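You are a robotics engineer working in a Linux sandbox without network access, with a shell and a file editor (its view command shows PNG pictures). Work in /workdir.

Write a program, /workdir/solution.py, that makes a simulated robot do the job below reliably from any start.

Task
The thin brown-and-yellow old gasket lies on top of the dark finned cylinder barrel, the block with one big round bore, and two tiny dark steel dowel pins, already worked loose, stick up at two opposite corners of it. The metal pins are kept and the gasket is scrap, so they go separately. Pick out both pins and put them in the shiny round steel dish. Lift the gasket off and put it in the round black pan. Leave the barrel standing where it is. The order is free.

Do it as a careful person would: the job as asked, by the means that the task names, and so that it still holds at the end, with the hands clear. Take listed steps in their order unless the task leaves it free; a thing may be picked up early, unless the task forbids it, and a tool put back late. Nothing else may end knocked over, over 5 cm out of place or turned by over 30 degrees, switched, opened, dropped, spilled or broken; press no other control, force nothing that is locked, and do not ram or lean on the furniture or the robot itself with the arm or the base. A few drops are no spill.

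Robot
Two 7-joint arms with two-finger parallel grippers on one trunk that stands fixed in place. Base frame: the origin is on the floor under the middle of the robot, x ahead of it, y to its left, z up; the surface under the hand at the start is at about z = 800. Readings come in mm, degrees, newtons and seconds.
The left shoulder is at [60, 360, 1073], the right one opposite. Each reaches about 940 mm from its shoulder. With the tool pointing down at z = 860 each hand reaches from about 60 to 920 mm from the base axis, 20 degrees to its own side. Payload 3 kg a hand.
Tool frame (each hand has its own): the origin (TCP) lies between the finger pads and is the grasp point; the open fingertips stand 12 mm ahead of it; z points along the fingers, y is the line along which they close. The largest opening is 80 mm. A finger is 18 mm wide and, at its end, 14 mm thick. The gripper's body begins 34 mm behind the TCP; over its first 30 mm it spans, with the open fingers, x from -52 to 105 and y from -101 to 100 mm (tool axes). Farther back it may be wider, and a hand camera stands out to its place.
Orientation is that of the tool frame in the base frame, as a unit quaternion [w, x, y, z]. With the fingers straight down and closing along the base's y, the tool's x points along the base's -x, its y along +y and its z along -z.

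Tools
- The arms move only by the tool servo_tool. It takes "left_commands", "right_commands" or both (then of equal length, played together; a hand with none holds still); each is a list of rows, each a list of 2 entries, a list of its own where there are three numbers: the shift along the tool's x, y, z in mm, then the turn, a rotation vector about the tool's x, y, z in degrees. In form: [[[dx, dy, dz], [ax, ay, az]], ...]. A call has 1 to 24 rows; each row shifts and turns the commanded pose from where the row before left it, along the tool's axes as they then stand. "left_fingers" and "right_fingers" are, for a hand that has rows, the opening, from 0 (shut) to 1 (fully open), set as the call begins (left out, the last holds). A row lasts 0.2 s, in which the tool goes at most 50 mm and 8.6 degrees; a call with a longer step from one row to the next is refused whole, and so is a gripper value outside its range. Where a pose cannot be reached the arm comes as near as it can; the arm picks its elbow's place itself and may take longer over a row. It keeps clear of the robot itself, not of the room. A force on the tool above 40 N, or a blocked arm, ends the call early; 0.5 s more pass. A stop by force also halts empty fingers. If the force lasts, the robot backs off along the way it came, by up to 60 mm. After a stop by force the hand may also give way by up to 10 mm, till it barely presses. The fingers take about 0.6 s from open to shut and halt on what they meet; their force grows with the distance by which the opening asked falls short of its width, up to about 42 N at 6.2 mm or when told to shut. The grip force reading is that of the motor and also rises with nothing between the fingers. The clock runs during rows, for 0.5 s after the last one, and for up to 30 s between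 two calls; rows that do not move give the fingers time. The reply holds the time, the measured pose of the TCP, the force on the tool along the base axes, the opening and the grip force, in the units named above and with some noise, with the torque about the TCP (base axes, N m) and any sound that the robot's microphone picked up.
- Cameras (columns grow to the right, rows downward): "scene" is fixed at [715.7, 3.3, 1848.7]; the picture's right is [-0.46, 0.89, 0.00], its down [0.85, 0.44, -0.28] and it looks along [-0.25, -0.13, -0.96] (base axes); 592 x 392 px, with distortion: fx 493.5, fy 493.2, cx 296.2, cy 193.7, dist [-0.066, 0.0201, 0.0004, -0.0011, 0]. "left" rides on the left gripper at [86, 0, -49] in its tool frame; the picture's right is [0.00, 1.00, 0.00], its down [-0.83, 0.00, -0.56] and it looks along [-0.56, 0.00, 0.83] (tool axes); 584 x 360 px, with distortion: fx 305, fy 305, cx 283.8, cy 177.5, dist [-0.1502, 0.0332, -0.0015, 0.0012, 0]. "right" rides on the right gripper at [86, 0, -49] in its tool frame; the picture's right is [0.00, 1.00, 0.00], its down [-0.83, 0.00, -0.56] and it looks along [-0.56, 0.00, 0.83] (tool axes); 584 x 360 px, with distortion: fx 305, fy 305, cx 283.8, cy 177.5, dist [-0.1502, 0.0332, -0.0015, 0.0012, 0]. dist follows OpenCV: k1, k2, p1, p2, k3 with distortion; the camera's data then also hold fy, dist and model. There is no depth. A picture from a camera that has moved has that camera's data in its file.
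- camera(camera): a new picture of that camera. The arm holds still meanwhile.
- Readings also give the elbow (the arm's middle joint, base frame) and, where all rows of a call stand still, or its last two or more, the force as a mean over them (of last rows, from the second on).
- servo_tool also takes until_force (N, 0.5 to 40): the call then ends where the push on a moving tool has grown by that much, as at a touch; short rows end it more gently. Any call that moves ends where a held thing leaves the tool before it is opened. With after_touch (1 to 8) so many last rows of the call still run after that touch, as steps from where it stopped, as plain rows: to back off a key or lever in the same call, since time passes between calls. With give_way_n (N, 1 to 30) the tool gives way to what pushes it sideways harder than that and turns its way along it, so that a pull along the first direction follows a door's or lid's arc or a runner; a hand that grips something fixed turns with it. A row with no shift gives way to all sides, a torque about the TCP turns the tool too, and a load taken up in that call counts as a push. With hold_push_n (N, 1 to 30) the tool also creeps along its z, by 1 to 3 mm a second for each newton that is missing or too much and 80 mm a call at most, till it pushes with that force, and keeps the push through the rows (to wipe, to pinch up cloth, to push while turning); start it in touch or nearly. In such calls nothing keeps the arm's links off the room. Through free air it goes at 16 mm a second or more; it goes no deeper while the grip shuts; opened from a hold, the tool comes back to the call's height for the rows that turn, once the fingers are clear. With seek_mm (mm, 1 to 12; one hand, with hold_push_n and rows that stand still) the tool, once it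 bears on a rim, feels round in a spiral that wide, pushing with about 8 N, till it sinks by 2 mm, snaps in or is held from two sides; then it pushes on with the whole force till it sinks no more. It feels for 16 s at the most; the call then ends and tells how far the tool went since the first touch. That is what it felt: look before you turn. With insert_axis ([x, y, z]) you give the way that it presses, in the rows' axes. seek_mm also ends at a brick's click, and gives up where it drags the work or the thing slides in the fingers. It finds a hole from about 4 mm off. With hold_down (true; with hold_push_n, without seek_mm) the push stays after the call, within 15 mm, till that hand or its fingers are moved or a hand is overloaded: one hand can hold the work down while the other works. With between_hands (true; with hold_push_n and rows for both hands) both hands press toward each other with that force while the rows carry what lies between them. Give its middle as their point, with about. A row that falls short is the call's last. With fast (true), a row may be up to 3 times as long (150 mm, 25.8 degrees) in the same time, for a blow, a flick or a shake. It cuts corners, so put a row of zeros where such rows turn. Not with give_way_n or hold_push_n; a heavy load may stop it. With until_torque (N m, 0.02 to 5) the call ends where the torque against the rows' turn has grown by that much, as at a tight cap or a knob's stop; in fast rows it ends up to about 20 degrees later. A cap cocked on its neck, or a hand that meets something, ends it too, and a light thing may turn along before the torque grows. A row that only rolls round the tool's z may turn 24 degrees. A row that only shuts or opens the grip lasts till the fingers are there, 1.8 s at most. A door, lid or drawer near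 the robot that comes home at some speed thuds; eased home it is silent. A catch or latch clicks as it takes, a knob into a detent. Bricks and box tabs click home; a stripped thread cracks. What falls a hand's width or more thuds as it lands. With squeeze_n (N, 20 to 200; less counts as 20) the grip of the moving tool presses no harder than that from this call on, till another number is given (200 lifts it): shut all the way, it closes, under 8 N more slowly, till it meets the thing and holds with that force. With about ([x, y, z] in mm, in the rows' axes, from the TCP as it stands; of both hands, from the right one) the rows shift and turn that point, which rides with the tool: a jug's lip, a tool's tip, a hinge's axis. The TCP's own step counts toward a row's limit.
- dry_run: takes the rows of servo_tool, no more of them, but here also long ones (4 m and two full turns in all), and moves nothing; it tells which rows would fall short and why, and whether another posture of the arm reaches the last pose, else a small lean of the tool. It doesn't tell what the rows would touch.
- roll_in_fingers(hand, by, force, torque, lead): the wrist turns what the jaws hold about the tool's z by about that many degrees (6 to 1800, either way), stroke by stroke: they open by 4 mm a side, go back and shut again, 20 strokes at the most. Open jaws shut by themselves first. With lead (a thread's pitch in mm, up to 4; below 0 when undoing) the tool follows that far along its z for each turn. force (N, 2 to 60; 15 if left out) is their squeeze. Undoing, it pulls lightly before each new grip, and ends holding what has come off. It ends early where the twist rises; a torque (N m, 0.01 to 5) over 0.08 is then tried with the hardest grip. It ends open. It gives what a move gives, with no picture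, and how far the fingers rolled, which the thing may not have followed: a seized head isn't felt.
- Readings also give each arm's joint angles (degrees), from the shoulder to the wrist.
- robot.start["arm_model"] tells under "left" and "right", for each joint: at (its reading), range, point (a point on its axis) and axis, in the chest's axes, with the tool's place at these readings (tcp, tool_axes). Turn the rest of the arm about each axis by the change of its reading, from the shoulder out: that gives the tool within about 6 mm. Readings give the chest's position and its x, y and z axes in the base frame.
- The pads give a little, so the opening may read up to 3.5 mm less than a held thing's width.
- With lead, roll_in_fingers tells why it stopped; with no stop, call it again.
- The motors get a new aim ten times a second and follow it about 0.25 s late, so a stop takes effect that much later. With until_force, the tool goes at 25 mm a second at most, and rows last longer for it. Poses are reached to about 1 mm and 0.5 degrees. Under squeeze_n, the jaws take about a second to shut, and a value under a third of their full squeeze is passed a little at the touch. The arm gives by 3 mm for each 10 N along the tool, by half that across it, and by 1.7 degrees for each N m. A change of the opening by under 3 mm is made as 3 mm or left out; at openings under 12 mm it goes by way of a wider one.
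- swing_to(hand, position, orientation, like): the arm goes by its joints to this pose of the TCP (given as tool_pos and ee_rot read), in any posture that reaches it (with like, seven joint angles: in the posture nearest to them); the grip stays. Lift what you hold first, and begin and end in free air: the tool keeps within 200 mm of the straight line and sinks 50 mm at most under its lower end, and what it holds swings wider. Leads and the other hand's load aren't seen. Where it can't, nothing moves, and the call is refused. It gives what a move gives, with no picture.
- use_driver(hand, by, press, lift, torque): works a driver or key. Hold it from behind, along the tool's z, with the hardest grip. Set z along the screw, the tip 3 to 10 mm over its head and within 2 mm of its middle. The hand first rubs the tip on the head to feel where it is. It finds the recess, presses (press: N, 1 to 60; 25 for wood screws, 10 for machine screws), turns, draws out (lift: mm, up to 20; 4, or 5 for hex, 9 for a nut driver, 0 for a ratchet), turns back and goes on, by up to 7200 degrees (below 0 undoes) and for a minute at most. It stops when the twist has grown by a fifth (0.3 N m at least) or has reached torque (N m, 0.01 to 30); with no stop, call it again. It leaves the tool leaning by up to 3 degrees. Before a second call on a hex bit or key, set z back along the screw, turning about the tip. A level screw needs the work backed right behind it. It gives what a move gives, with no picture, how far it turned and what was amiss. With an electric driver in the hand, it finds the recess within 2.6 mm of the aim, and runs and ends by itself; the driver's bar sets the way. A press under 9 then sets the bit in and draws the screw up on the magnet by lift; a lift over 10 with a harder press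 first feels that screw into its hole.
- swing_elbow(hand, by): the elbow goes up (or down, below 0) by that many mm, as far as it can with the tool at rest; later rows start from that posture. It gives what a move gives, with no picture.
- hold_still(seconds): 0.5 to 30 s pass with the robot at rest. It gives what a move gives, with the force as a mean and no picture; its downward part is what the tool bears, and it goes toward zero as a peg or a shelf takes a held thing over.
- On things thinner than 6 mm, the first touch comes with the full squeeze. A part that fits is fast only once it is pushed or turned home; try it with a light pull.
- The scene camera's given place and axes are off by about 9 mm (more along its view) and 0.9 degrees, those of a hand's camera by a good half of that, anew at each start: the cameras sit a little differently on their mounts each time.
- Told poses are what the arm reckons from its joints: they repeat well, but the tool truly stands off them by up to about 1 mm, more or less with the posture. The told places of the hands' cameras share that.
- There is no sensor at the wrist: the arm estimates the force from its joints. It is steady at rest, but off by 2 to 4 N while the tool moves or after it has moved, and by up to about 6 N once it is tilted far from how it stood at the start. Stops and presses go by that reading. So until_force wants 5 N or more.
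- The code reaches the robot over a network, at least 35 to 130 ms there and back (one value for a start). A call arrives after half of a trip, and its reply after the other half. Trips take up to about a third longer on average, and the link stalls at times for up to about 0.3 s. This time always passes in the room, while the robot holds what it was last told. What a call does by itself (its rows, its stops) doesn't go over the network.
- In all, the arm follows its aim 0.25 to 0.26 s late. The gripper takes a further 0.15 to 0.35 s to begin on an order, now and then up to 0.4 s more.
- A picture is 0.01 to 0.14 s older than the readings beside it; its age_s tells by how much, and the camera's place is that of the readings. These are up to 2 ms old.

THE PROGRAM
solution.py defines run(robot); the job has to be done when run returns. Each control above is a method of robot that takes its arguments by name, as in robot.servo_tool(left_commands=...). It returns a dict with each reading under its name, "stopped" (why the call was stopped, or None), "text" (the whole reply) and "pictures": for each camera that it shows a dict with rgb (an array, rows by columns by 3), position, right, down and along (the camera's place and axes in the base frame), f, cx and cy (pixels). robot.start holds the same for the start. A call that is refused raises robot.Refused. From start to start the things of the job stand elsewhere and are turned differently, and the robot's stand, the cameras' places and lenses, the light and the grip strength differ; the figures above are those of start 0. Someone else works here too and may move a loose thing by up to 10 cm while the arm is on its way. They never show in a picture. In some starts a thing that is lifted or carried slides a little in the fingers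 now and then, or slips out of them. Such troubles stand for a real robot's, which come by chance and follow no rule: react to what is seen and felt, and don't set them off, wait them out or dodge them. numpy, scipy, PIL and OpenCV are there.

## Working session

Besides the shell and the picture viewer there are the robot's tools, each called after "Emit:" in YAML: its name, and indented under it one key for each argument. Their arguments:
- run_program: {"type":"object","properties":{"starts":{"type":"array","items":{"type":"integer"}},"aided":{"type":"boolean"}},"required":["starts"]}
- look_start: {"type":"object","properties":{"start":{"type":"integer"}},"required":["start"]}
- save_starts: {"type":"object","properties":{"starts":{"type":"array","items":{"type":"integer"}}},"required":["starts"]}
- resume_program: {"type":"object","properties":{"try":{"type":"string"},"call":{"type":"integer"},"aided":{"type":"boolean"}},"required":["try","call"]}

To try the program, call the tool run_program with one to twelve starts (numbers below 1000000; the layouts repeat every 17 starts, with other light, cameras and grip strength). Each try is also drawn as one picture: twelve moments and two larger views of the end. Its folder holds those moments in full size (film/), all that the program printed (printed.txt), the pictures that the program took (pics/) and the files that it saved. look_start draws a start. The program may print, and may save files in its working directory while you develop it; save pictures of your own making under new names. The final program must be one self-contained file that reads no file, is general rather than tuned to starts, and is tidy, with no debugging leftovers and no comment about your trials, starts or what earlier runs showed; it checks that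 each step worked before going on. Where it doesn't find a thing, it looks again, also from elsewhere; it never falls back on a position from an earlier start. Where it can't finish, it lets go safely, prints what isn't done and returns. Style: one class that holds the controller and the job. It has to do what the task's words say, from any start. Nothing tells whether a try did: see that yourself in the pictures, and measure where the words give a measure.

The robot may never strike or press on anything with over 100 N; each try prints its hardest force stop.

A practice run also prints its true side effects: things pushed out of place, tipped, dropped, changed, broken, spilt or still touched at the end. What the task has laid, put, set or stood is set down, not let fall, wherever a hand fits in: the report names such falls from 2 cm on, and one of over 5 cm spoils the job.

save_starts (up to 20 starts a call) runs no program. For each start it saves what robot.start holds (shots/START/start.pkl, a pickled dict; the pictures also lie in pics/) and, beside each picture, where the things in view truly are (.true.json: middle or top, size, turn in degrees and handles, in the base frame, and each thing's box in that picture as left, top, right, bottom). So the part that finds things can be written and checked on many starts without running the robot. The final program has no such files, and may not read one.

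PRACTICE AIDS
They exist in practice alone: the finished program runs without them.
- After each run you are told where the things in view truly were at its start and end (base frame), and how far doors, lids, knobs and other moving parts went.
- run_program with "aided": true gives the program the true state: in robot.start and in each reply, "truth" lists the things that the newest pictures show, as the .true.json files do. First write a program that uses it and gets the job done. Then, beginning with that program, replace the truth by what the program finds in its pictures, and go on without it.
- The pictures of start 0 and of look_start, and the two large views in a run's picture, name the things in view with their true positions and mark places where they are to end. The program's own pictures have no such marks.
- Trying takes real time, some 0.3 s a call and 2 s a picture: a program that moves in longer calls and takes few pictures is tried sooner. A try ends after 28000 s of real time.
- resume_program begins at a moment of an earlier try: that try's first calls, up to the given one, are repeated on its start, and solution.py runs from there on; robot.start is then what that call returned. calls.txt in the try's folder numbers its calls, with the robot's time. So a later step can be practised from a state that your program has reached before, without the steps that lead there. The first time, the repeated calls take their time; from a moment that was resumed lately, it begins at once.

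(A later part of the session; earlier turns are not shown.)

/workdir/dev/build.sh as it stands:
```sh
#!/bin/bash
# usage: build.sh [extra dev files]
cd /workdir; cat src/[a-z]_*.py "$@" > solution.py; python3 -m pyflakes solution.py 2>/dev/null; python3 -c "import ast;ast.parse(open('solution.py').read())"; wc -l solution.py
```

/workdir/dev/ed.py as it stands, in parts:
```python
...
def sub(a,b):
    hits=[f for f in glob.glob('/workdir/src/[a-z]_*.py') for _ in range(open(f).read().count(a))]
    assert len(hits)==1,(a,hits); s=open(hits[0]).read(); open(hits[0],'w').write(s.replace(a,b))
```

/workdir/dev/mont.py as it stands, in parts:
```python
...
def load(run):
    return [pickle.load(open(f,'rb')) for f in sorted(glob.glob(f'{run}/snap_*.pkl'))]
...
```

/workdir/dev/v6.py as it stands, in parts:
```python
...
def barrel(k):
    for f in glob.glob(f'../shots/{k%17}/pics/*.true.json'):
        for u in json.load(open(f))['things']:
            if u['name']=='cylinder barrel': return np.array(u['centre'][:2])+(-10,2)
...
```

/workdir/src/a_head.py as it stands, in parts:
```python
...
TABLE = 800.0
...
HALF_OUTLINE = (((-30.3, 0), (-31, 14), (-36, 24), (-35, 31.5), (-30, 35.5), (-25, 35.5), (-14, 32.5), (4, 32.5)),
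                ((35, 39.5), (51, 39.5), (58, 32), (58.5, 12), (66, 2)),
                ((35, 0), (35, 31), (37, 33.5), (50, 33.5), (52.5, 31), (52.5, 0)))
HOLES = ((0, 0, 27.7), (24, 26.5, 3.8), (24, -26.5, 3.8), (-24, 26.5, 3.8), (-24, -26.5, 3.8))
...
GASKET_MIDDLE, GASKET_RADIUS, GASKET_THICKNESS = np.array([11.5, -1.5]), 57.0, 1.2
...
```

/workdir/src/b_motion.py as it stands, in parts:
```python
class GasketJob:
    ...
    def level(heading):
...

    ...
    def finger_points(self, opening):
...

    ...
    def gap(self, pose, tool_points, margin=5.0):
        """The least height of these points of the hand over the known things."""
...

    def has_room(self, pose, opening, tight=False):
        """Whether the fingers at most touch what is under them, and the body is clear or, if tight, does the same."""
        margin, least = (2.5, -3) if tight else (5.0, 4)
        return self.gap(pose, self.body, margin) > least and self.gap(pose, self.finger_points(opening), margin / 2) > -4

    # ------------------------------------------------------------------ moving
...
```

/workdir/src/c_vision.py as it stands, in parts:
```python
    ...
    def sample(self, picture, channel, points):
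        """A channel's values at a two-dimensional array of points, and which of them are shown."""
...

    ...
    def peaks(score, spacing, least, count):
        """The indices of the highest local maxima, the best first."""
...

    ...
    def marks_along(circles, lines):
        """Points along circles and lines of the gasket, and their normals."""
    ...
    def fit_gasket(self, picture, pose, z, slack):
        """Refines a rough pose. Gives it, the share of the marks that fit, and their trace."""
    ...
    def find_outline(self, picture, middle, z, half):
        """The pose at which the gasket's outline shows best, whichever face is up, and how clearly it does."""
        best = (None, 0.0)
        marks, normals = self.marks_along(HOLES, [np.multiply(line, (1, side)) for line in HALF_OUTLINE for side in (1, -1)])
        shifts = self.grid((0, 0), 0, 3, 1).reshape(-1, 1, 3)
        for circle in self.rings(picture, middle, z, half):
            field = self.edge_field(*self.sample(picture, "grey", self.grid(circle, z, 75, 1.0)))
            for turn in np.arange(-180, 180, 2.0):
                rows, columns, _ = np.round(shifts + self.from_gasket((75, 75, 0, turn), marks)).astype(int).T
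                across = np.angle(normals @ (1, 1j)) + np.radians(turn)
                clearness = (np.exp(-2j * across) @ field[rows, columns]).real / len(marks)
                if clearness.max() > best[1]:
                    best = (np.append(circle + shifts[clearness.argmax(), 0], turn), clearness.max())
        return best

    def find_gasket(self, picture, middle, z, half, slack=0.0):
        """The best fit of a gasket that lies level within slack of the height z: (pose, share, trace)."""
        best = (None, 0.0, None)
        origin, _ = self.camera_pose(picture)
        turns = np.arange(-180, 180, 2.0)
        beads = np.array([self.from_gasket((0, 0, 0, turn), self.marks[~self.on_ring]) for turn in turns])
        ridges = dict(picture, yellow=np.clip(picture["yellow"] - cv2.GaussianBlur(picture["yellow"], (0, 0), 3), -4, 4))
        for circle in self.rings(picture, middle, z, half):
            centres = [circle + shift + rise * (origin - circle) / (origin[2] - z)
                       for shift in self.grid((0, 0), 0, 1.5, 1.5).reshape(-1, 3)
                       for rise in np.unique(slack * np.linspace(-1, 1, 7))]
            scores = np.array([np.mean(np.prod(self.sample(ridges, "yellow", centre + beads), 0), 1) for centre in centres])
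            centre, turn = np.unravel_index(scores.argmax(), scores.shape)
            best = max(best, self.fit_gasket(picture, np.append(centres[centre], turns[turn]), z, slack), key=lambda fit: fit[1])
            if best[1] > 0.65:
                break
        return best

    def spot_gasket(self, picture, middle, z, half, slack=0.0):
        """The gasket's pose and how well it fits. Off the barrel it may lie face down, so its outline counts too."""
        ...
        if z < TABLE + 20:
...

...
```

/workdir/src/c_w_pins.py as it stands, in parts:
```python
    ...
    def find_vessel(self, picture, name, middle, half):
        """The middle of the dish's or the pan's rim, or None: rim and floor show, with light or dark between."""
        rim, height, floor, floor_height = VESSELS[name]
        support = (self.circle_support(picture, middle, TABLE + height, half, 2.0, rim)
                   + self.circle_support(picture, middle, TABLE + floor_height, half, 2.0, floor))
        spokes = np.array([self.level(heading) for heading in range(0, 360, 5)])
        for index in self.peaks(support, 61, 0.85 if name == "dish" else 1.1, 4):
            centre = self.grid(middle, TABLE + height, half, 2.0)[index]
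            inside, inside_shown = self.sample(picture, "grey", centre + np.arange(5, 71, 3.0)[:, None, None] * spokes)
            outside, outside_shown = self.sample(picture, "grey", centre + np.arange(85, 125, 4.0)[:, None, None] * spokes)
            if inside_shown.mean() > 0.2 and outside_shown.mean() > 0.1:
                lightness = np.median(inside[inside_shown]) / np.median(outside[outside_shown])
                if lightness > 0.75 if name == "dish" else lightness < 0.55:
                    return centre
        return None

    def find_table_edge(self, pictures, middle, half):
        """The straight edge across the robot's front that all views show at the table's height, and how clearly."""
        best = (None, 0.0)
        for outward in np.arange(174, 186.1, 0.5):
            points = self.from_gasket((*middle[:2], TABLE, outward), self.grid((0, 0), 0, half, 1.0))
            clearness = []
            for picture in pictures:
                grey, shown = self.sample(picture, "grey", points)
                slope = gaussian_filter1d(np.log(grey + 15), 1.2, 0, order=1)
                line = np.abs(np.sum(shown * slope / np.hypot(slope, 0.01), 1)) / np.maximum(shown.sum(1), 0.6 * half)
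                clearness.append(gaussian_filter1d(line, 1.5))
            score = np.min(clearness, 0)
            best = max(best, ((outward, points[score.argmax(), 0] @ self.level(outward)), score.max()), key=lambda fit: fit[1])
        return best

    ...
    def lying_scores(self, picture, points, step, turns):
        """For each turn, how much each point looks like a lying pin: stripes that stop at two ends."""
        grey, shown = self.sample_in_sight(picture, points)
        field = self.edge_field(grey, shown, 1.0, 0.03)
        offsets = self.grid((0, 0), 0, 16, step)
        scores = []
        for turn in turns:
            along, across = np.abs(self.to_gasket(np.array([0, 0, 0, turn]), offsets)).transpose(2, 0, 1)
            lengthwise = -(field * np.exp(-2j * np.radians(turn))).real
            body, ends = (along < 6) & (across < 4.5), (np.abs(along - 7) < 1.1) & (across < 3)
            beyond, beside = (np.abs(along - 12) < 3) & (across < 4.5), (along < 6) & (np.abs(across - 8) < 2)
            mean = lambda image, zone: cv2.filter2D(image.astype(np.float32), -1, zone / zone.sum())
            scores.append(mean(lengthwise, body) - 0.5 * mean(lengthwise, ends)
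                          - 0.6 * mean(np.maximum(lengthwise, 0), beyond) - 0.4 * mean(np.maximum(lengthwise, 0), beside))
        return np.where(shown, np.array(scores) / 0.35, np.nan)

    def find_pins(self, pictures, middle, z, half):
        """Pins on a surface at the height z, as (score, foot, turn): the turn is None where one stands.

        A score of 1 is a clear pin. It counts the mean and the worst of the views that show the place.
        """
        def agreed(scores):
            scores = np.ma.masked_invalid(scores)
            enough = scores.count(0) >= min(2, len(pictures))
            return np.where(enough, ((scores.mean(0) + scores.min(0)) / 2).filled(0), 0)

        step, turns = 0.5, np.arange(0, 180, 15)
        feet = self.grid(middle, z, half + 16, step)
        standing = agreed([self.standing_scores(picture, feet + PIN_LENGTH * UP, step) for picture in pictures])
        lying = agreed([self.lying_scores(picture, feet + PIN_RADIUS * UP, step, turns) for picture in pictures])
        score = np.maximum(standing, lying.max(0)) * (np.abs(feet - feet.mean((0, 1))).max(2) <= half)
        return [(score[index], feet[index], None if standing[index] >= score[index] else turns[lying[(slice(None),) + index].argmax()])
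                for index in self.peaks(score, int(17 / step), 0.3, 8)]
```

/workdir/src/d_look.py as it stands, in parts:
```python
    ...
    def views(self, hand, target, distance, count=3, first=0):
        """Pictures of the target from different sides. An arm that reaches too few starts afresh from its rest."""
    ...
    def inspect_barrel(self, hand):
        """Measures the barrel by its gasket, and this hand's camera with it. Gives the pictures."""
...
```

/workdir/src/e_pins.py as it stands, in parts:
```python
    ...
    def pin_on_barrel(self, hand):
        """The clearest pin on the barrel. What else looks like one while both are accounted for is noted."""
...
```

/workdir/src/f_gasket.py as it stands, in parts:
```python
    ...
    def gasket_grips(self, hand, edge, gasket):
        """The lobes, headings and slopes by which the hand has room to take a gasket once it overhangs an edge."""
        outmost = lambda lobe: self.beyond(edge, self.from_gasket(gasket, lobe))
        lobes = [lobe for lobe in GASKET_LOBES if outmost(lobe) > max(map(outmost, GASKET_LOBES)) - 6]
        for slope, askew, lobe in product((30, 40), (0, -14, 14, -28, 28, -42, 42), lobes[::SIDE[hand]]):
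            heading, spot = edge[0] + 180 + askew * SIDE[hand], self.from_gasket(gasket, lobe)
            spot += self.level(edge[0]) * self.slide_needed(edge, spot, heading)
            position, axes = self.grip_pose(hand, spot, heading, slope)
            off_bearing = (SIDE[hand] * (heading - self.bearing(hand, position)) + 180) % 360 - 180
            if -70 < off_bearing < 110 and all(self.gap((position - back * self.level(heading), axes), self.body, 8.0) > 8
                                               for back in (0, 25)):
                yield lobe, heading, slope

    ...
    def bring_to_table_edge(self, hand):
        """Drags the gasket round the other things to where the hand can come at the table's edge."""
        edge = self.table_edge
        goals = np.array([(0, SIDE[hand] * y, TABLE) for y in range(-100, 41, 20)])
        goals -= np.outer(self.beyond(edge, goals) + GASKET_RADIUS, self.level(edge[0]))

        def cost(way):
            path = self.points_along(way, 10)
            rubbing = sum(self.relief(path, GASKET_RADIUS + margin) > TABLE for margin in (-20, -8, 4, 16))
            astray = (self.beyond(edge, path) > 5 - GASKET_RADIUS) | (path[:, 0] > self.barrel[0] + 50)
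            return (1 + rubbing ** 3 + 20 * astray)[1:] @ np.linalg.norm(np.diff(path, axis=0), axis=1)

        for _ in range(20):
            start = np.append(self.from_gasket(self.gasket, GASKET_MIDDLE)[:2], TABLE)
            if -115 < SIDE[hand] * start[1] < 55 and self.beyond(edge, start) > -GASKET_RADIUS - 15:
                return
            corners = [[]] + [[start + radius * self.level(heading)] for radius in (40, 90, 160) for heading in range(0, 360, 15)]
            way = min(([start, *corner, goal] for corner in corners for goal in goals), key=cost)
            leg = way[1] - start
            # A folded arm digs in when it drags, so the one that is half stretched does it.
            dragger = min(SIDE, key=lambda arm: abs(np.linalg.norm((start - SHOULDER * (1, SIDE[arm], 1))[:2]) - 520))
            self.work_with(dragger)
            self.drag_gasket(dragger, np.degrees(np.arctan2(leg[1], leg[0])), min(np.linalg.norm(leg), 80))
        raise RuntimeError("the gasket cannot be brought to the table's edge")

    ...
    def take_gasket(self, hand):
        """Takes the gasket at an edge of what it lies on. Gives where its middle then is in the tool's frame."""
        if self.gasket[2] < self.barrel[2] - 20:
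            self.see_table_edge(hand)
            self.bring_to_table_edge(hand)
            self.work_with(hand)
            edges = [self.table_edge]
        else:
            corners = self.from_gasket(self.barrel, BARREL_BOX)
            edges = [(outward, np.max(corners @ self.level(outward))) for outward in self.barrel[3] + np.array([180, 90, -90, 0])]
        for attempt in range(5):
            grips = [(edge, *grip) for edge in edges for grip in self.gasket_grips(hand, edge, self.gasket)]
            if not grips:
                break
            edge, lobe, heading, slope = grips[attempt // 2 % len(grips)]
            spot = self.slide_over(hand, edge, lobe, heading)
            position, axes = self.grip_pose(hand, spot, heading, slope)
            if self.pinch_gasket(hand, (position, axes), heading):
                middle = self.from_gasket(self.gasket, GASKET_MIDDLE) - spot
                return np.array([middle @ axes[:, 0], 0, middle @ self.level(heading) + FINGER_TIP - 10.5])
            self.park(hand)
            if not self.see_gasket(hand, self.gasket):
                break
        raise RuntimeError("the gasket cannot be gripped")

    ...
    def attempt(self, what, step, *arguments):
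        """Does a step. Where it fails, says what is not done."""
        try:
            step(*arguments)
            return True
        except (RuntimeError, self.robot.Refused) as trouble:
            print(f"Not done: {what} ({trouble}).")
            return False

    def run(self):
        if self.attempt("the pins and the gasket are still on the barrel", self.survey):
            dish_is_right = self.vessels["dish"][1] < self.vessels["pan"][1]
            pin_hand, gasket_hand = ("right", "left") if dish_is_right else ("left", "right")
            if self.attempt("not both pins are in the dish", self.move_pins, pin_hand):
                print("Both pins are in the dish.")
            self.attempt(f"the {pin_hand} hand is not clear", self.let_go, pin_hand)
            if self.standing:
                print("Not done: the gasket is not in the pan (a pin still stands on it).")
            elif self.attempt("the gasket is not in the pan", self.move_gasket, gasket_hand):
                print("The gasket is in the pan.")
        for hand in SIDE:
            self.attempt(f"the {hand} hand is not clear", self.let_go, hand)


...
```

```bash
cd /workdir; cat src/d_look.py src/e_pins.py; cat dev/sum.sh dev/trace.py
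```

```text
    # ------------------------------------------------------------------ looking

    def picture(self, hand):
        self.play(hand, [STILL])
        return self.prepare(self.robot.camera(camera=hand)["pictures"][hand], hand)

    def look(self, hand, target, distance, axes, opening=FULL_OPENING):
        """A picture of the target from that distance, or from as near as is safe. None if out of reach."""
        position = np.array(target[:3], float) - axes @ (distance * CAMERA_ALONG + CAMERA_AT)
        sight = axes @ CAMERA_ALONG
        position += sight * max(self.safe_height(axes) - position[2], 0) / sight[2]
        return self.picture(hand) if self.travel(hand, (position, axes), opening) else None

    def views(self, hand, target, distance, count=3, first=0):
        """Pictures of the target from different sides. An arm that reaches too few starts afresh from its rest."""
        for afresh in (False, True):
            if afresh:
                self.park(hand)
            pictures = (self.look(hand, target, distance, self.pointing_down(-SIDE[hand] * yaw, pitch))
                        for yaw, pitch in VIEWS[first:] + VIEWS[:first])
            pictures = list(islice(filter(None, pictures), count))
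            if len(pictures) >= (1 if afresh else min(count, 2)):
                return pictures
        raise RuntimeError(f"the {hand} hand cannot look at {np.round(target[:3])}")

    def survey(self):
        """Looks over the table from more and more places until the barrel, the dish and the pan are found."""
        for x, y, distance in SURVEY:
            hand = "left" if y > 0 else "right"
            self.work_with(hand)
            picture, = self.views(hand, (x, y, TABLE), distance, count=1, first=3)
            hints = {name: self.find_vessel(picture, name, (x, y), 380) for name in VESSELS if name not in self.vessels}
            for name, hint in hints.items():
                if hint is not None:
                    self.vessels[name] = hint
                    if not self.see_vessel(hand, name):
                        del self.vessels[name]
            if self.barrel is None and any(self.see_gasket(hand, hint, slack=12)
                                           for hint in self.bore_hints(picture, (x, y), 330)):
                self.barrel = self.gasket
            if self.barrel is not None and len(self.vessels) == len(VESSELS):
                return
        missing = [name for name in VESSELS if name not in self.vessels] + ["barrel"] * (self.barrel is None)
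        raise RuntimeError("not found: the " + " and the ".join(missing))

    def see_vessel(self, hand, name, axes=None):
        """Finds a vessel again near where it was, from farther and farther. Axes keep a loaded hand as it is."""
        for index, distance in enumerate((250, 310, 380)):
            if axes is None:
                picture, = self.views(hand, self.vessels[name], distance, count=1, first=3 + index)
            else:
                picture = self.look(hand, self.vessels[name], distance, axes, opening=None)
            found = None if picture is None else self.find_vessel(picture, name, self.vessels[name], 150)
            if found is not None:
                self.vessels[name] = found
                return True
        return False

    def vessel_stays(self, hand, name):
        """Whether two pictures from where the hand is, a second apart, show a vessel in its known place.

        Where they do not, its new place is sought.
        """
        for pause in (0, 4):
            self.play(hand, [STILL] * pause)
            known, found = self.vessels[name], self.find_vessel(self.picture(hand), name, self.vessels[name], 110)
            if found is None:
                self.see_vessel(hand, name, self.pose(hand)[1])
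                return False
            self.vessels[name] = found
            if np.linalg.norm(found - known) > 5:
                return False
        return True

    def see_gasket(self, hand, near, half=60, slack=0.0):
        """Finds the gasket lying level near a place, at that place's height."""
        for first in (1, 3):
            picture, = self.views(hand, near, 170 + half / 2, count=1, first=first)
            pose, share = self.spot_gasket(picture, near, near[2], half, slack)
            if share > 0.55:
                self.gasket = pose
                return True
        return False

    def seek_gasket(self, hand, near):
        """Finds the gasket that was lost near a place, on the table or back on the barrel."""
        for index, offset in enumerate([np.zeros(3)] * 2 + [150 * self.level(heading) for heading in range(0, 360, 90)]):
            with suppress(RuntimeError):
                picture, = self.views(hand, np.append((near + offset)[:2], TABLE), 300, count=1, first=(3 + index) % 6)
                for z in (TABLE + GASKET_THICKNESS, self.barrel[2]):
                    pose, share = self.spot_gasket(picture, near + offset, z, 160)
                    if share > 0.4 and self.see_gasket(hand, pose):
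                        return True
        return False

    def see_table_edge(self, hand):
        """Finds the table's edge between the robot and the nearest of the things."""
        nearest = min(thing[0] for thing in (self.barrel, self.gasket, *self.vessels.values()))
        middle = np.array([(PLATE_FRONT + nearest) / 2, 60.0 * SIDE[hand], TABLE])
        for first in (0, 3):
            edge, clearness = self.find_table_edge(self.views(hand, middle, 300, first=first), middle,
                                                   max(nearest - middle[0], 100))
            if clearness > 0.6:
                self.table_edge = edge
                return
        raise RuntimeError("the table's edge is not seen")

    def inspect_barrel(self, hand):
        """Measures the barrel by its gasket, and this hand's camera with it. Gives the pictures."""
        for attempt in range(4):
            pictures = self.views(hand, self.barrel, 160, first=attempt)
            fits = [self.find_gasket(picture, self.barrel, self.barrel[2], 110, slack=12) for picture in pictures]
            good = [(picture, fit) for picture, fit in zip(pictures, fits) if fit[1] > 0.5]
            if len(good) >= 2:
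                mount = self.mount[hand]
                pose, share = self.calibrate(*zip(*good))
                if share > 0.45 and np.linalg.norm(pose[:2] - self.barrel[:2]) < 25:
                    self.barrel = self.gasket = pose
                    return pictures
                self.mount[hand] = mount
            self.barrel = good[-1][1][0] if good else None
            if not good:
                self.survey()
                self.work_with(hand)
        raise RuntimeError("the barrel cannot be measured")

    # ------------------------------------------------------------------ the pins

    def holds_pin(self, hand):
        return 4.5 < self.now[f"{hand}_grip_width"] < PIN_LENGTH + 3

    def untried(self, pins):
        """Those pins at places that have not been gripped in vain twice."""
        return [pin for pin in pins if sum(np.linalg.norm(pin[1] - place) < 8 for place in self.missed) < 2]

    def pin_on_barrel(self, hand):
        """The clearest pin on the barrel. What else looks like one while both are accounted for is noted."""
        pictures, self.standing = self.inspect_barrel(hand), []
        pins = self.find_pins(pictures, self.from_gasket(self.barrel, GASKET_MIDDLE), self.barrel[2], 60)
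        pins = [pin for pin in pins if self.over_barrel(pin[1], 0)]
        self.standing = [foot for score, foot, turn in pins if turn is None and score > 1.5]
        if len(self.standing) + len(self.in_dish) == 2:
            self.likenesses += [foot for score, foot, _ in pins if score <= 1.5]
        least = lambda foot: 1.5 if any(np.linalg.norm(foot - place) < 6 for place in self.likenesses) else 0.9
        return next((pin for pin in self.untried(pins) if pin[0] > least(pin[1])), None)

    def dish_is_full(self, hand, first):
        """Looks where the dish shows pins. True if it shows both."""
        if not self.see_vessel(hand, "dish"):
            raise RuntimeError("the dish is gone")
        floor = self.floor("dish")
        pins = self.find_pins(self.views(hand, floor, 190, first=first), floor, floor[2], 62)
        self.in_dish = [foot - floor for score, foot, _ in pins if score > 0.8 and np.linalg.norm(foot - floor) < 62][:2]
        return len(self.in_dish) == 2

    def stray_pin(self, hand, middle, first):
        """A pin on the table or in the pan around a place: hints from a wide view, checked from close by."""
        wide = self.views(hand, np.append(middle[:2], TABLE), 270, count=1, first=first)
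        hints = self.untried(self.find_pins(wide, middle, TABLE, 130))
        for _, hint, _ in [pin for pin in hints if pin[0] > 0.8 and self.relief(pin[1]) < TABLE + 8][:3]:
            pins = self.untried(self.find_pins(self.views(hand, hint, 190), hint, float(self.relief(hint)), 20))
            if pins and pins[0][0] > 0.7:
                return pins[0]
        return None

    def pins_to_try(self, hand, just_lost):
        """Pins outside the dish, from the likeliest places on. A place is seen afresh after each grip in vain."""
        if just_lost:
            yield from iter(lambda: self.stray_pin(hand, self.lost_at[0], 3), None)
        if (just_lost or len(self.in_dish) == 2) and self.dish_is_full(hand, 0):
            return
        yield from iter(lambda: self.pin_on_barrel(hand), None)
        if self.dish_is_full(hand, 3):
            return
        offsets = [np.zeros(3)] * 3 + [170 * self.level(heading) for heading in range(0, 360, 45)]
        for (index, offset), centre in product(enumerate(offsets), self.lost_at[:2] or [self.barrel[:3]]):
            with suppress(RuntimeError):
                yield from iter(lambda: self.stray_pin(hand, centre + offset, 2 * index % len(VIEWS)), None)
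        raise RuntimeError("a pin is not to be found, or lies where the fingers cannot take it")

    def pin_poses(self, hand, foot, turn):
        """Poses with room at which the fingertips touch down on both sides of a pin, the easiest first."""
        def effort(choice):
            yaw, pitch, off_middle, tight = choice
            strain = abs((yaw - self.bearing(hand, foot) + 180) % 360 - 180)
            askew = 0 if turn is None else abs((yaw - turn + 90) % 180 - 90)
            return 0.15 * strain + min(3 * askew, 15 + 3 * (90 - askew)) + abs(pitch) + 5 * abs(off_middle) + 40 * tight

        choices = product(range(0, 360, 15), (0, 12, -12, 22, -22, 30, 38), (0, 5, -5), (False, True))
        fingers = self.finger_points(0)
        for yaw, pitch, off_middle, tight in sorted(choices, key=effort):
            axes, on_tip = self.pointing_down(yaw, pitch), off_middle - np.clip(pitch / 3, -8, 8)
            position = foot - axes @ (on_tip, 0, FINGER_TIP)
            position[2] = foot[2] - np.min(fingers @ axes[2])
            if abs(on_tip) <= 8 and self.has_room((position, axes), PIN_OPENING, tight):
                yield position, axes

    def pick_pin(self, hand, foot, turn):
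        """Takes a pin and lifts it clear. True if the fingers hold it."""
        self.standing = [other for other in self.standing if np.linalg.norm(other - foot) > 8]
        for position, axes in islice(self.pin_poses(hand, foot, turn), 60):
            hover = (position + 28 * UP, axes)
            if self.reaches(hand, self.way_over(hand, hover) + [(position, axes)]):
                break
        else:
            return False
        # A standing pin is taken clear of what it stands on; for a lying one the fingertips feel for the surface.
        aim, past = (position + 3.5 * UP, 0) if turn is None else (position, 4)
        if self.travel(hand, hover, PIN_OPENING) and self.lower(hand, aim, past)[1] < 4:
            self.grip(hand, 0)
            if not self.holds_pin(hand):
                self.grip(hand, PIN_OPENING)
        self.follow(hand, [(position + 23 * UP, axes)], 5.0)
        return self.holds_pin(hand)

    def dish_pose(self, hand, avoid):
        """A pose at which the fingertips touch the dish's floor, clear of these places from its middle."""
        floor = self.floor("dish")
        outward = self.bearing(hand, floor)
        for pitch in (0, -12, -22, 15):
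            axes = self.pointing_down(outward, pitch)
            for along, across in ((-28, 0), (2, 0), (30, 0), (0, 22), (0, -22), (-24, 18), (-24, -18)):
                spot = along * self.level(outward) + across * self.level(outward + 90)
                pose = (floor + spot - axes[:, 2] * FINGER_TIP + UP * 9 * abs(axes[2, 0]), axes)
                beyond = (pose[0] + 8 * self.level(outward), axes)
                if (all(np.any(np.abs((place - spot) @ axes[:, :2]) > (22, 40)) for place in avoid)
                        and self.has_room(pose, PIN_OPENING) and self.reaches(hand, self.way_over(hand, beyond))):
                    return pose
        raise RuntimeError("no free spot of the dish is in reach")

    def ways_round(self, start, goal):
        """Lists of corners from start to goal, first those that keep off the barrel's openings and the pan."""
        low, high = np.array(BARREL_BOX[0]) - 85, np.array(BARREL_BOX[1]) + 85
        corners = self.from_gasket(self.barrel, (low, (high[0], low[1]), high, (low[0], high[1])))[:, :2]
        u, v = self.to_gasket(self.barrel, start)
        exits = self.from_gasket(self.barrel, ((low[0], v), (high[0], v), (u, low[1]), (u, high[1])))[:, :2]
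        detours = [[]] + [[corners[(first + sense * index) % 4] for index in range(count)]
                          for first in range(4) for sense, count in ((1, 1), (1, 2), (-1, 2))]

        def cost(way):
            path = self.points_along(way, 6)
            distance = lambda middle: np.linalg.norm(path - middle[:2], axis=1)
            behind = self.over_barrel(path, 100) & (path[:, 0] > self.barrel[0] + 70)
            risk = (1 + 3 * behind + sum(4 * self.over_barrel(path, margin) for margin in (0, 10, 20, 40, 60))
                    + 10 * (distance(self.vessels["pan"]) < 110) + 100 * (distance(self.barrel) < RING_RADIUS + 5))
            return risk[1:] @ np.linalg.norm(np.diff(path, axis=0), axis=1)

        return sorted(([start[:2], *exit_, *detour, goal[:2]] for exit_ in [[]] + list(exits[:, None]) for detour in detours),
                      key=cost)

    def carry_pin(self, hand, pose):
        """Carries the pin low over the table to above the pose. True if it arrived there."""
        hull = np.vstack([self.body, self.finger_points(2 * PIN_RADIUS)])
        for way in self.ways_round(self.pose(hand)[0], pose[0])[:20]:
            path = self.points_along(way, 12)
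            turned = self.turning(hand, pose, len(path))
            least = np.array([max(TABLE + 50, 12 - self.gap((np.append(point, 0), turn), hull, 12.0))
                              for point, turn in zip(path, turned)])
            least[-1] = max(least[-1], TABLE + 72)
            steps = np.arange(len(path))
            heights = np.max(least - 6.0 * np.abs(steps[:, None] - steps), 1)
            poses = [(np.append(point, z), turn) for point, z, turn in zip(path, heights, turned)]
            if self.reaches(hand, poses[:-1:len(poses) // 23 + 1] + poses[-1:]):
                return self.follow(hand, poses, 14.0)
        return self.travel(hand, (pose[0] + 45 * UP, pose[1]))

    def place_pin(self, hand):
        """Sets the pin down on the dish's floor. False where it leaves the fingers before that."""
        avoid = list(self.in_dish)
        for attempt in range(8):
            position, axes = self.dish_pose(hand, avoid)
            ready = self.carry_pin(hand, (position, axes)) and (attempt > 3 or self.vessel_stays(hand, "dish"))
            if ready and self.holds_pin(hand):
                touched, height = self.lower(hand, position + 3 * UP, 9)
                spot = (position - self.vessels["dish"]) * (1, 1, 0)
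                if touched and height < 8 and self.holds_pin(hand):
                    self.grip(hand, PIN_OPENING)
                    self.in_dish.append(spot)
                    self.shift(hand, 45 * UP)
                    return True
                avoid = self.in_dish + [spot]
            if not self.holds_pin(hand):
                return False
        raise RuntimeError("a pin cannot be set down in the dish")

    def take_next_pin(self, hand, just_lost):
        """True once the fingers hold a pin, False where the dish shows both."""
        for _, foot, turn in islice(self.pins_to_try(hand, just_lost), 12):
            if self.pick_pin(hand, foot, turn):
                return True
            self.missed.append(foot)
            self.park(hand)
        if len(self.in_dish) < 2:
            raise RuntimeError("a pin cannot be gripped")
        return False

    def move_pins(self, hand):
        self.work_with(hand)
        just_lost = False
        for _ in range(10):
            if not self.take_next_pin(hand, just_lost):
                return
            just_lost = not self.place_pin(hand)
            if just_lost:
                self.lost_at.insert(0, self.pose(hand)[0])
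        raise RuntimeError("the pins keep getting away")
#!/bin/bash
for d in "$@"; do echo == $d; cut -c1-230 /workdir/runs/$d/log.txt | grep "left the\|> stray_pin\|< stray\|pick_pin False\|place_pin False\|pinch_gasket False\|^ *!\|follow.*False\|vessel_stays False\|see_vessel False\|see_gasket False\|line_up False\|swing False" | grep -v "changed by\|on the tool ch\|15.00 -> False"; done


# ---- dev tracing
import functools, time as _time, traceback as _tb
_LOG = open('log.txt', 'w'); _D = [0]
def _f(a):
    if isinstance(a, dict): return 'pic' if 'rgb' in a else '{}'
    if isinstance(a, np.ndarray): return str(np.round(a, 1).tolist()) if a.size <= 6 else ('z' + str(np.round(a[:, 2], 2).tolist()) if a.shape == (3, 3) else 'arr%d' % len(a))
    if isinstance(a, (list, tuple)): return '(' + ','.join(_f(x) for x in (a if len(a) < 7 else list(a[:3]) + ['..%d' % len(a)] + [a[-1]])) + ')'
    if isinstance(a, (float, np.floating)): return '%.2f' % a
    return str(a)
def _wrap(name):
    fn = getattr(GasketJob, name)
    @functools.wraps(fn)
    def w(self, *a, **k):
        short = name in ('follow', 'grip', 'reaches', 'find_pins', 'find_gasket', 'find_outline', 'find_table_edge', 'find_vessel', 'calibrate', 'picture', 'bore_hints')
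        args = ' '.join(_f(x) for x in ((a[0], a[1][-1]) + a[2:] if name in ('follow', 'reaches') else a))
        if not short: _LOG.write('  ' * _D[0] + f'> {name} {args}\n')
        _D[0] += 1; t0 = _time.process_time()
        try: r = fn(self, *a, **k)
        except Exception as e:
            _LOG.write('  ' * _D[0] + f'! {name} {e!r}\n'); _LOG.flush(); raise
        finally: _D[0] -= 1
        ex = ''
        if name in ('follow', 'grip', 'swing'):
            h = a[0]; n = self.now
            ex = f" | t{n['t']} p{n[h+'_tool_pos']} F{n[h+'_contact_force']} w{n[h+'_grip_width']} {(n['stopped'] or '')[31:62]}" + (f" q{[int(x) for x in n[h+'_joint angles']]}" if name != 'grip' else '')
        if name == 'picture':
            self._n = getattr(self, '_n', 0) + 1; ex = ' #%d' % self._n
            import pickle; pickle.dump(dict(pic={k: v for k, v in r.items() if k not in ('grey', 'yellow')}, cam=a[0], mount=self.mount[a[0]], tag=''), open('snap_%03d.pkl' % self._n, 'wb'))
        if name == 'calibrate': ex = ' mount ' + _f(self.mount[a[0][0]['camera']]); args = ''
        rr = r[:2] if name == 'find_gasket' else r[:4] if name == 'find_pins' else r
        if not (name == 'reaches' and r): _LOG.write('  ' * _D[0] + (f'{name} {args} -> ' if short else f'< {name} ') + _f(rr) + ex + (' cpu%.1f' % (_time.process_time() - t0) if name.startswith('find') else '') + '\n')
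        _LOG.flush()
        return r
    setattr(GasketJob, name, w)
for _n in '''follow grip reaches swing lower picture survey see_vessel vessel_stays see_gasket inspect_barrel find_pins find_gasket find_outline find_vessel bore_hints calibrate
 pin_on_barrel dish_is_full stray_pin take_next_pin pick_pin dish_pose carry_pin place_pin move_pins holds_gasket slide_over drag_gasket bring_to_table_edge see_table_edge find_table_edge seek_gasket line_up pinch_gasket take_gasket lay_gasket gasket_in_pan move_gasket let_go'''.split():
    if hasattr(GasketJob, _n): _wrap(_n)
_play = GasketJob.play
def _p(self, hand, rows, opening=None, **o):
    r = _play(self, hand, rows, opening, **o)
    if 'hold_push_n' in o:
        n = self.now
        _LOG.write('  ' * _D[0] + f"push t{n['t']} p{n[hand+'_tool_pos']} F{n[hand+'_contact_force']} T{n[hand+'_torque']} {n['stopped']} || {n['text'][:300] if n['stopped'] else ''}\n".replace('\n', ' ') + '\n')
    return r
GasketJob.play = _p
```

```bash
cd /workdir; ls shots | tr '\n' ' '; ls shots/0 shots/0/pics; python3 - <<'E'
import json,glob
for s in range(17):
    seen={}
    for f in glob.glob(f'shots/{s}/pics/*.true.json'):
        d=json.load(open(f))
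        d=d if isinstance(d,list) else d.get('things',d)
        for t in d: seen[t.get('name')]=t
    if s==0: print(json.dumps(list(seen.values()))[:1200])
    print(s,' | '.join(f"{k[:14]} {[round(x) for x in (v.get('middle') or v.get('top'))[:2]]} {v.get('turn', v.get('turn_deg'))}" for k,v in sorted(seen.items()) if 'pin' not in k and 'gasket' not in k))
E
awk 'length>120{print FILENAME":"FNR": "length}' src/*.py | wc -l
```

```text
0 1 10 11 12 13 14 15 16 17 18 19 2 3 4 5 6 7 8 9 shots/0:
pics
start.pkl

shots/0/pics:
000_left.json
000_left.png
000_left.true.json
000_right.json
000_right.png
000_right.true.json
000_scene.json
000_scene.png
000_scene.true.json
[{"name": "dowel pin", "centre": [515.0, 30.0, 896.0], "size": [8.0, 8.0, 14.0], "yaw": -90.0, "tilt": 0, "foot_top_z": [889.0, 903.0], "box": [113, 102, 126, 115]}, {"name": "steel parts dish", "centre": [684.0, -271.0, 821.0], "size": [150.0, 146.0, 42.0], "yaw": -70.0, "tilt": 0, "foot_top_z": [800.0, 842.0], "box": [-23, 156, 47, 233]}, {"name": "old head gasket", "centre": [545.0, -6.0, 889.0], "size": [92.0, 102.0, 1.0], "yaw": -90.0, "tilt": 0, "foot_top_z": [888.0, 889.0], "box": [62, 86, 147, 170]}, {"name": "drain pan", "centre": [493.0, 160.0, 826.0], "size": [152.0, 148.0, 53.0], "yaw": 96.0, "tilt": 0, "foot_top_z": [800.0, 853.0], "box": [175, -5, 315, 136]}, {"name": "cylinder barrel", "centre": [540.0, -2.0, 844.0], "size": [108.0, 111.0, 88.0], "yaw": -90.0, "tilt": 0, "foot_top_z": [800.0, 888.0], "box": [53, 65, 167, 166]}, {"name": "petrol bottle", "centre": [782.0, 79.0, 843.0], "size": [86.0, 86.0, 263.0], "yaw": 149.0, "tilt": 90, "foot_top_z": [797.0, 889.0], "box": [120, 191, 276, 286]}]
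15Traceback (most recent call last):
  File "<stdin>", line 9, in <module>
  File "<stdin>", line 9, in <genexpr>
TypeError: 'NoneType' object is not subscriptable
```

```bash
cd /workdir; python3 - <<'E'
import json,glob
for s in range(17):
    seen={}
    for f in glob.glob(f'shots/{s}/pics/*.true.json'):
        d=json.load(open(f))
        d=d if isinstance(d,list) else d.get('things',d)
        for t in d: seen[t.get('name')]=t
    print(s,' | '.join(f"{k[:9]} {[round(x) for x in v['centre'][:2]]} {int(v['yaw']) if 'barrel' in k else ''}{'' if any(w in k for w in ('barrel','pan','dish')) else 'top%d'%v['foot_top_z'][1]}" for k,v in sorted(seen.items()) if 'pin' not in k and 'gasket' not in k))
E
awk 'length>120{print FILENAME":"FNR": "length}' src/*.py
```

```text
0 cylinder  [540, -2] -90 | drain pan [493, 160]  | petrol bo [782, 79] top889 | steel par [684, -271] 
1 air filte [734, 438] top886 | bottle ca [897, 138] top861 | cylinder  [590, -52] -90 | drain pan [466, 173]  | petrol bo [832, 29] top889 | pliers [920, 320] top817 | steel par [496, -413] 
2 cylinder  [540, 98] -90 | drain pan [480, 287]  | steel par [764, -143] 
3 air filte [834, 438] top886 | cylinder  [690, -52] -90 | drain pan [595, 124]  | steel par [517, -349] 
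4 air filte [634, 538] top886 | bottle ca [797, 238] top861 | cylinder  [490, 48] -90 | drain pan [444, 283]  | petrol bo [732, 129] top889 | pliers [820, 420] top817 | steel par [602, -268] 
5 air filte [684, 438] top886 | bottle ca [847, 138] top861 | clutch hu [712, 541] top820 | cylinder  [540, -52] -90 | drain pan [464, 414]  | petrol bo [782, 29] top889 | pipe-hand [796, 505] top826 | pliers [870, 320] top817 | pressure  [634, 545] top824 | steel par [702, -373] 
6 cylinder  [690, -2] -90 | drain pan [489, 176]  | petrol bo [932, 79] top889 | steel par [867, -371] 
7 air filte [784, 438] top886 | cylinder  [640, -52] -90 | drain pan [471, 220]  | steel par [534, -230] 
8 air filte [734, 488] top886 | cylinder  [590, -2] -90 | drain pan [502, 372]  | steel par [671, -324] 
9 cylinder  [640, -52] -90 | drain pan [545, 305]  | steel par [797, -366] 
10 air filte [784, 388] top886 | cylinder  [640, -102] -90 | drain pan [494, 119]  | steel par [747, -310] 
11 cylinder  [690, -2] -90 | drain pan [519, 220]  | steel par [753, -289] 
12 air filte [684, 488] top886 | cylinder  [540, -2] -90 | drain pan [490, 198]  | steel par [392, -216] 
13 bottle ca [847, 238] top861 | cylinder  [540, 48] -90 | drain pan [395, 318]  | petrol bo [782, 129] top889 | steel par [492, -384] 
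14 cylinder  [640, -2] -90 | drain pan [435, 287]  | steel par [614, -366] 
15 cylinder  [640, -2] -90 | drain pan [511, 239]  | steel par [456, -62] 
16 cylinder  [640, 48] -90 | drain pan [524, 442]  | petrol bo [882, 129] top889 | steel par [453, -293] 
src/b_motion.py:107: 121
src/c_vision.py:151: 125
src/c_vision.py:169: 121
src/c_vision.py:174: 124
src/c_vision.py:176: 129
src/c_w_pins.py:13: 123
src/c_w_pins.py:32: 127
src/c_w_pins.py:67: 122
src/c_w_pins.py:85: 135
src/d_look.py:88: 121
src/e_pins.py:28: 121
src/e_pins.py:123: 126
src/f_gasket.py:56: 122
src/f_gasket.py:87: 130
src/f_gasket.py:129: 130
```

```bash
cd /workdir; cp -r src /tmp/src_036; cat dev/ed.py; python3 - <<'E'
exec(open('dev/ed.py').read())
sub('''        return self.gap(pose, self.body, margin) > least and self.gap(pose, self.finger_points(opening), margin / 2) > -4
''','''        return (self.gap(pose, self.body, margin) > least
                and self.gap(pose, self.finger_points(opening), margin / 2) > -4)
''')
sub('''        marks, normals = self.marks_along(HOLES, [np.multiply(line, (1, side)) for line in HALF_OUTLINE for side in (1, -1)])
''','''        outline = [np.multiply(line, (1, side)) for line in HALF_OUTLINE for side in (1, -1)]
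        marks, normals = self.marks_along(HOLES, outline)
''')
sub('''        ridges = dict(picture, yellow=np.clip(picture["yellow"] - cv2.GaussianBlur(picture["yellow"], (0, 0), 3), -4, 4))
''','''        yellow = picture["yellow"]
        ridges = dict(picture, yellow=np.clip(yellow - cv2.GaussianBlur(yellow, (0, 0), 3), -4, 4))
''')
sub('''            scores = np.array([np.mean(np.prod(self.sample(ridges, "yellow", centre + beads), 0), 1) for centre in centres])
''','''            scores = np.array([np.prod(self.sample(ridges, "yellow", centre + beads), 0).mean(1) for centre in centres])
''')
sub('''            best = max(best, self.fit_gasket(picture, np.append(centres[centre], turns[turn]), z, slack), key=lambda fit: fit[1])
''','''            rough = np.append(centres[centre], turns[turn])
            best = max(best, self.fit_gasket(picture, rough, z, slack), key=lambda fit: fit[1])
''')
sub('''            inside, inside_shown = self.sample(picture, "grey", centre + np.arange(5, 71, 3.0)[:, None, None] * spokes)
            outside, outside_shown = self.sample(picture, "grey", centre + np.arange(85, 125, 4.0)[:, None, None] * spokes)
''','''            around = lambda radii: self.sample(picture, "grey", centre + radii[:, None, None] * spokes)
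            inside, inside_shown = around(np.arange(5, 71, 3.0))
            outside, outside_shown = around(np.arange(85, 125, 4.0))
''')
sub('''            best = max(best, ((outward, points[score.argmax(), 0] @ self.level(outward)), score.max()), key=lambda fit: fit[1])
''','''            if score.max() > best[1]:
                best = ((outward, points[score.argmax(), 0] @ self.level(outward)), score.max())
''')
sub('''            scores.append(mean(lengthwise, body) - 0.5 * mean(lengthwise, ends)
                          - 0.6 * mean(np.maximum(lengthwise, 0), beyond) - 0.4 * mean(np.maximum(lengthwise, 0), beside))
''','''            stripes = np.maximum(lengthwise, 0)
            scores.append(mean(lengthwise, body) - 0.5 * mean(lengthwise, ends)
                          - 0.6 * mean(stripes, beyond) - 0.4 * mean(stripes, beside))
''')
sub('''        return [(score[index], feet[index], None if standing[index] >= score[index] else turns[lying[(slice(None),) + index].argmax()])
                for index in self.peaks(score, int(17 / step), 0.3, 8)]
''','''        turn = turns[lying.argmax(0)]
        return [(score[index], feet[index], None if standing[index] >= score[index] else turn[index])
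                for index in self.peaks(score, int(17 / step), 0.3, 8)]
''')
sub('''                picture, = self.views(hand, np.append((near + offset)[:2], TABLE), 300, count=1, first=(3 + index) % 6)
                for z in (TABLE + GASKET_THICKNESS, self.barrel[2]):
                    pose, share = self.spot_gasket(picture, near + offset, z, 160)
''','''                place = np.append((near + offset)[:2], TABLE)
                picture, = self.views(hand, place, 300, count=1, first=(3 + index) % 6)
                for z in (TABLE + GASKET_THICKNESS, self.barrel[2]):
                    pose, share = self.spot_gasket(picture, place, z, 160)
''')
sub('''        self.in_dish = [foot - floor for score, foot, _ in pins if score > 0.8 and np.linalg.norm(foot - floor) < 62][:2]
''','''        self.in_dish = [foot - floor for score, foot, _ in pins
                        if score > 0.8 and np.linalg.norm(foot - floor) < 62][:2]
''')
sub('''        return sorted(([start[:2], *exit_, *detour, goal[:2]] for exit_ in [[]] + list(exits[:, None]) for detour in detours),
                      key=cost)
''','''        ways = product([[]] + list(exits[:, None]), detours)
        return sorted(([start[:2], *way_off, *detour, goal[:2]] for way_off, detour in ways), key=cost)
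''')
sub('''            if -70 < off_bearing < 110 and all(self.gap((position - back * self.level(heading), axes), self.body, 8.0) > 8
                                               for back in (0, 25)):
''','''            approach = [(position - back * self.level(heading), axes) for back in (0, 25)]
            if -70 < off_bearing < 110 and all(self.gap(pose, self.body, 8.0) > 8 for pose in approach):
''')
sub('''            corners = [[]] + [[start + radius * self.level(heading)] for radius in (40, 90, 160) for heading in range(0, 360, 15)]
''','''            corners = [[]] + [[start + radius * self.level(heading)]
                              for radius, heading in product((40, 90, 160), range(0, 360, 15))]
''')
sub('''            edges = [(outward, np.max(corners @ self.level(outward))) for outward in self.barrel[3] + np.array([180, 90, -90, 0])]
''','''            outwards = self.barrel[3] + np.array([180, 90, -90, 0])
            edges = [(outward, np.max(corners @ self.level(outward))) for outward in outwards]
''')
sub('''        self.inspect_barrel(hand)
        for _ in range(4):
            self.lay_gasket''','''        if len(self.in_dish) == 2:
            self.inspect_barrel(hand)
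        else:
            self.pin_on_barrel(hand)
        if self.standing:
            raise RuntimeError("a pin still stands on it")
        for _ in range(4):
            self.lay_gasket''')
sub('''            if self.standing:
                print("Not done: the gasket is not in the pan (a pin still stands on it).")
            elif self.attempt(''','''            if self.attempt(''')
sub('''        except (RuntimeError, self.robot.Refused) as trouble:''','''        except Exception as trouble:''')
E
awk 'length>120{print FILENAME":"FNR": "length": "$0}' src/*.py; dev/build.sh
```

```text
import glob
def sub(a,b):
    hits=[f for f in glob.glob('/workdir/src/[a-z]_*.py') for _ in range(open(f).read().count(a))]
    assert len(hits)==1,(a,hits); s=open(hits[0]).read(); open(hits[0],'w').write(s.replace(a,b))
src/d_look.py:88: 121:         for index, offset in enumerate([np.zeros(3)] * 2 + [150 * self.level(heading) for heading in range(0, 360, 90)]):
1132 solution.py
```

```bash
cd /workdir; python3 - <<'E'
exec(open('dev/ed.py').read())
sub('''        if len(self.in_dish) == 2:
            self.inspect_barrel(hand)
        else:
            self.pin_on_barrel(hand)
''','''        if len(self.in_dish) == 2:
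            self.standing = []
            self.inspect_barrel(hand)
        else:
            self.pin_on_barrel(hand)
''')
sub('''        for index, offset in enumerate([np.zeros(3)] * 2 + [150 * self.level(heading) for heading in range(0, 360, 90)]):
''','''        offsets = [np.zeros(3)] * 2 + [150 * self.level(heading) for heading in range(0, 360, 90)]
        for index, offset in enumerate(offsets):
''')
E
awk 'length>120{print FILENAME":"FNR": "length": "$0}' src/*.py; dev/build.sh dev/trace.py
```

```text
1181 solution.py
```

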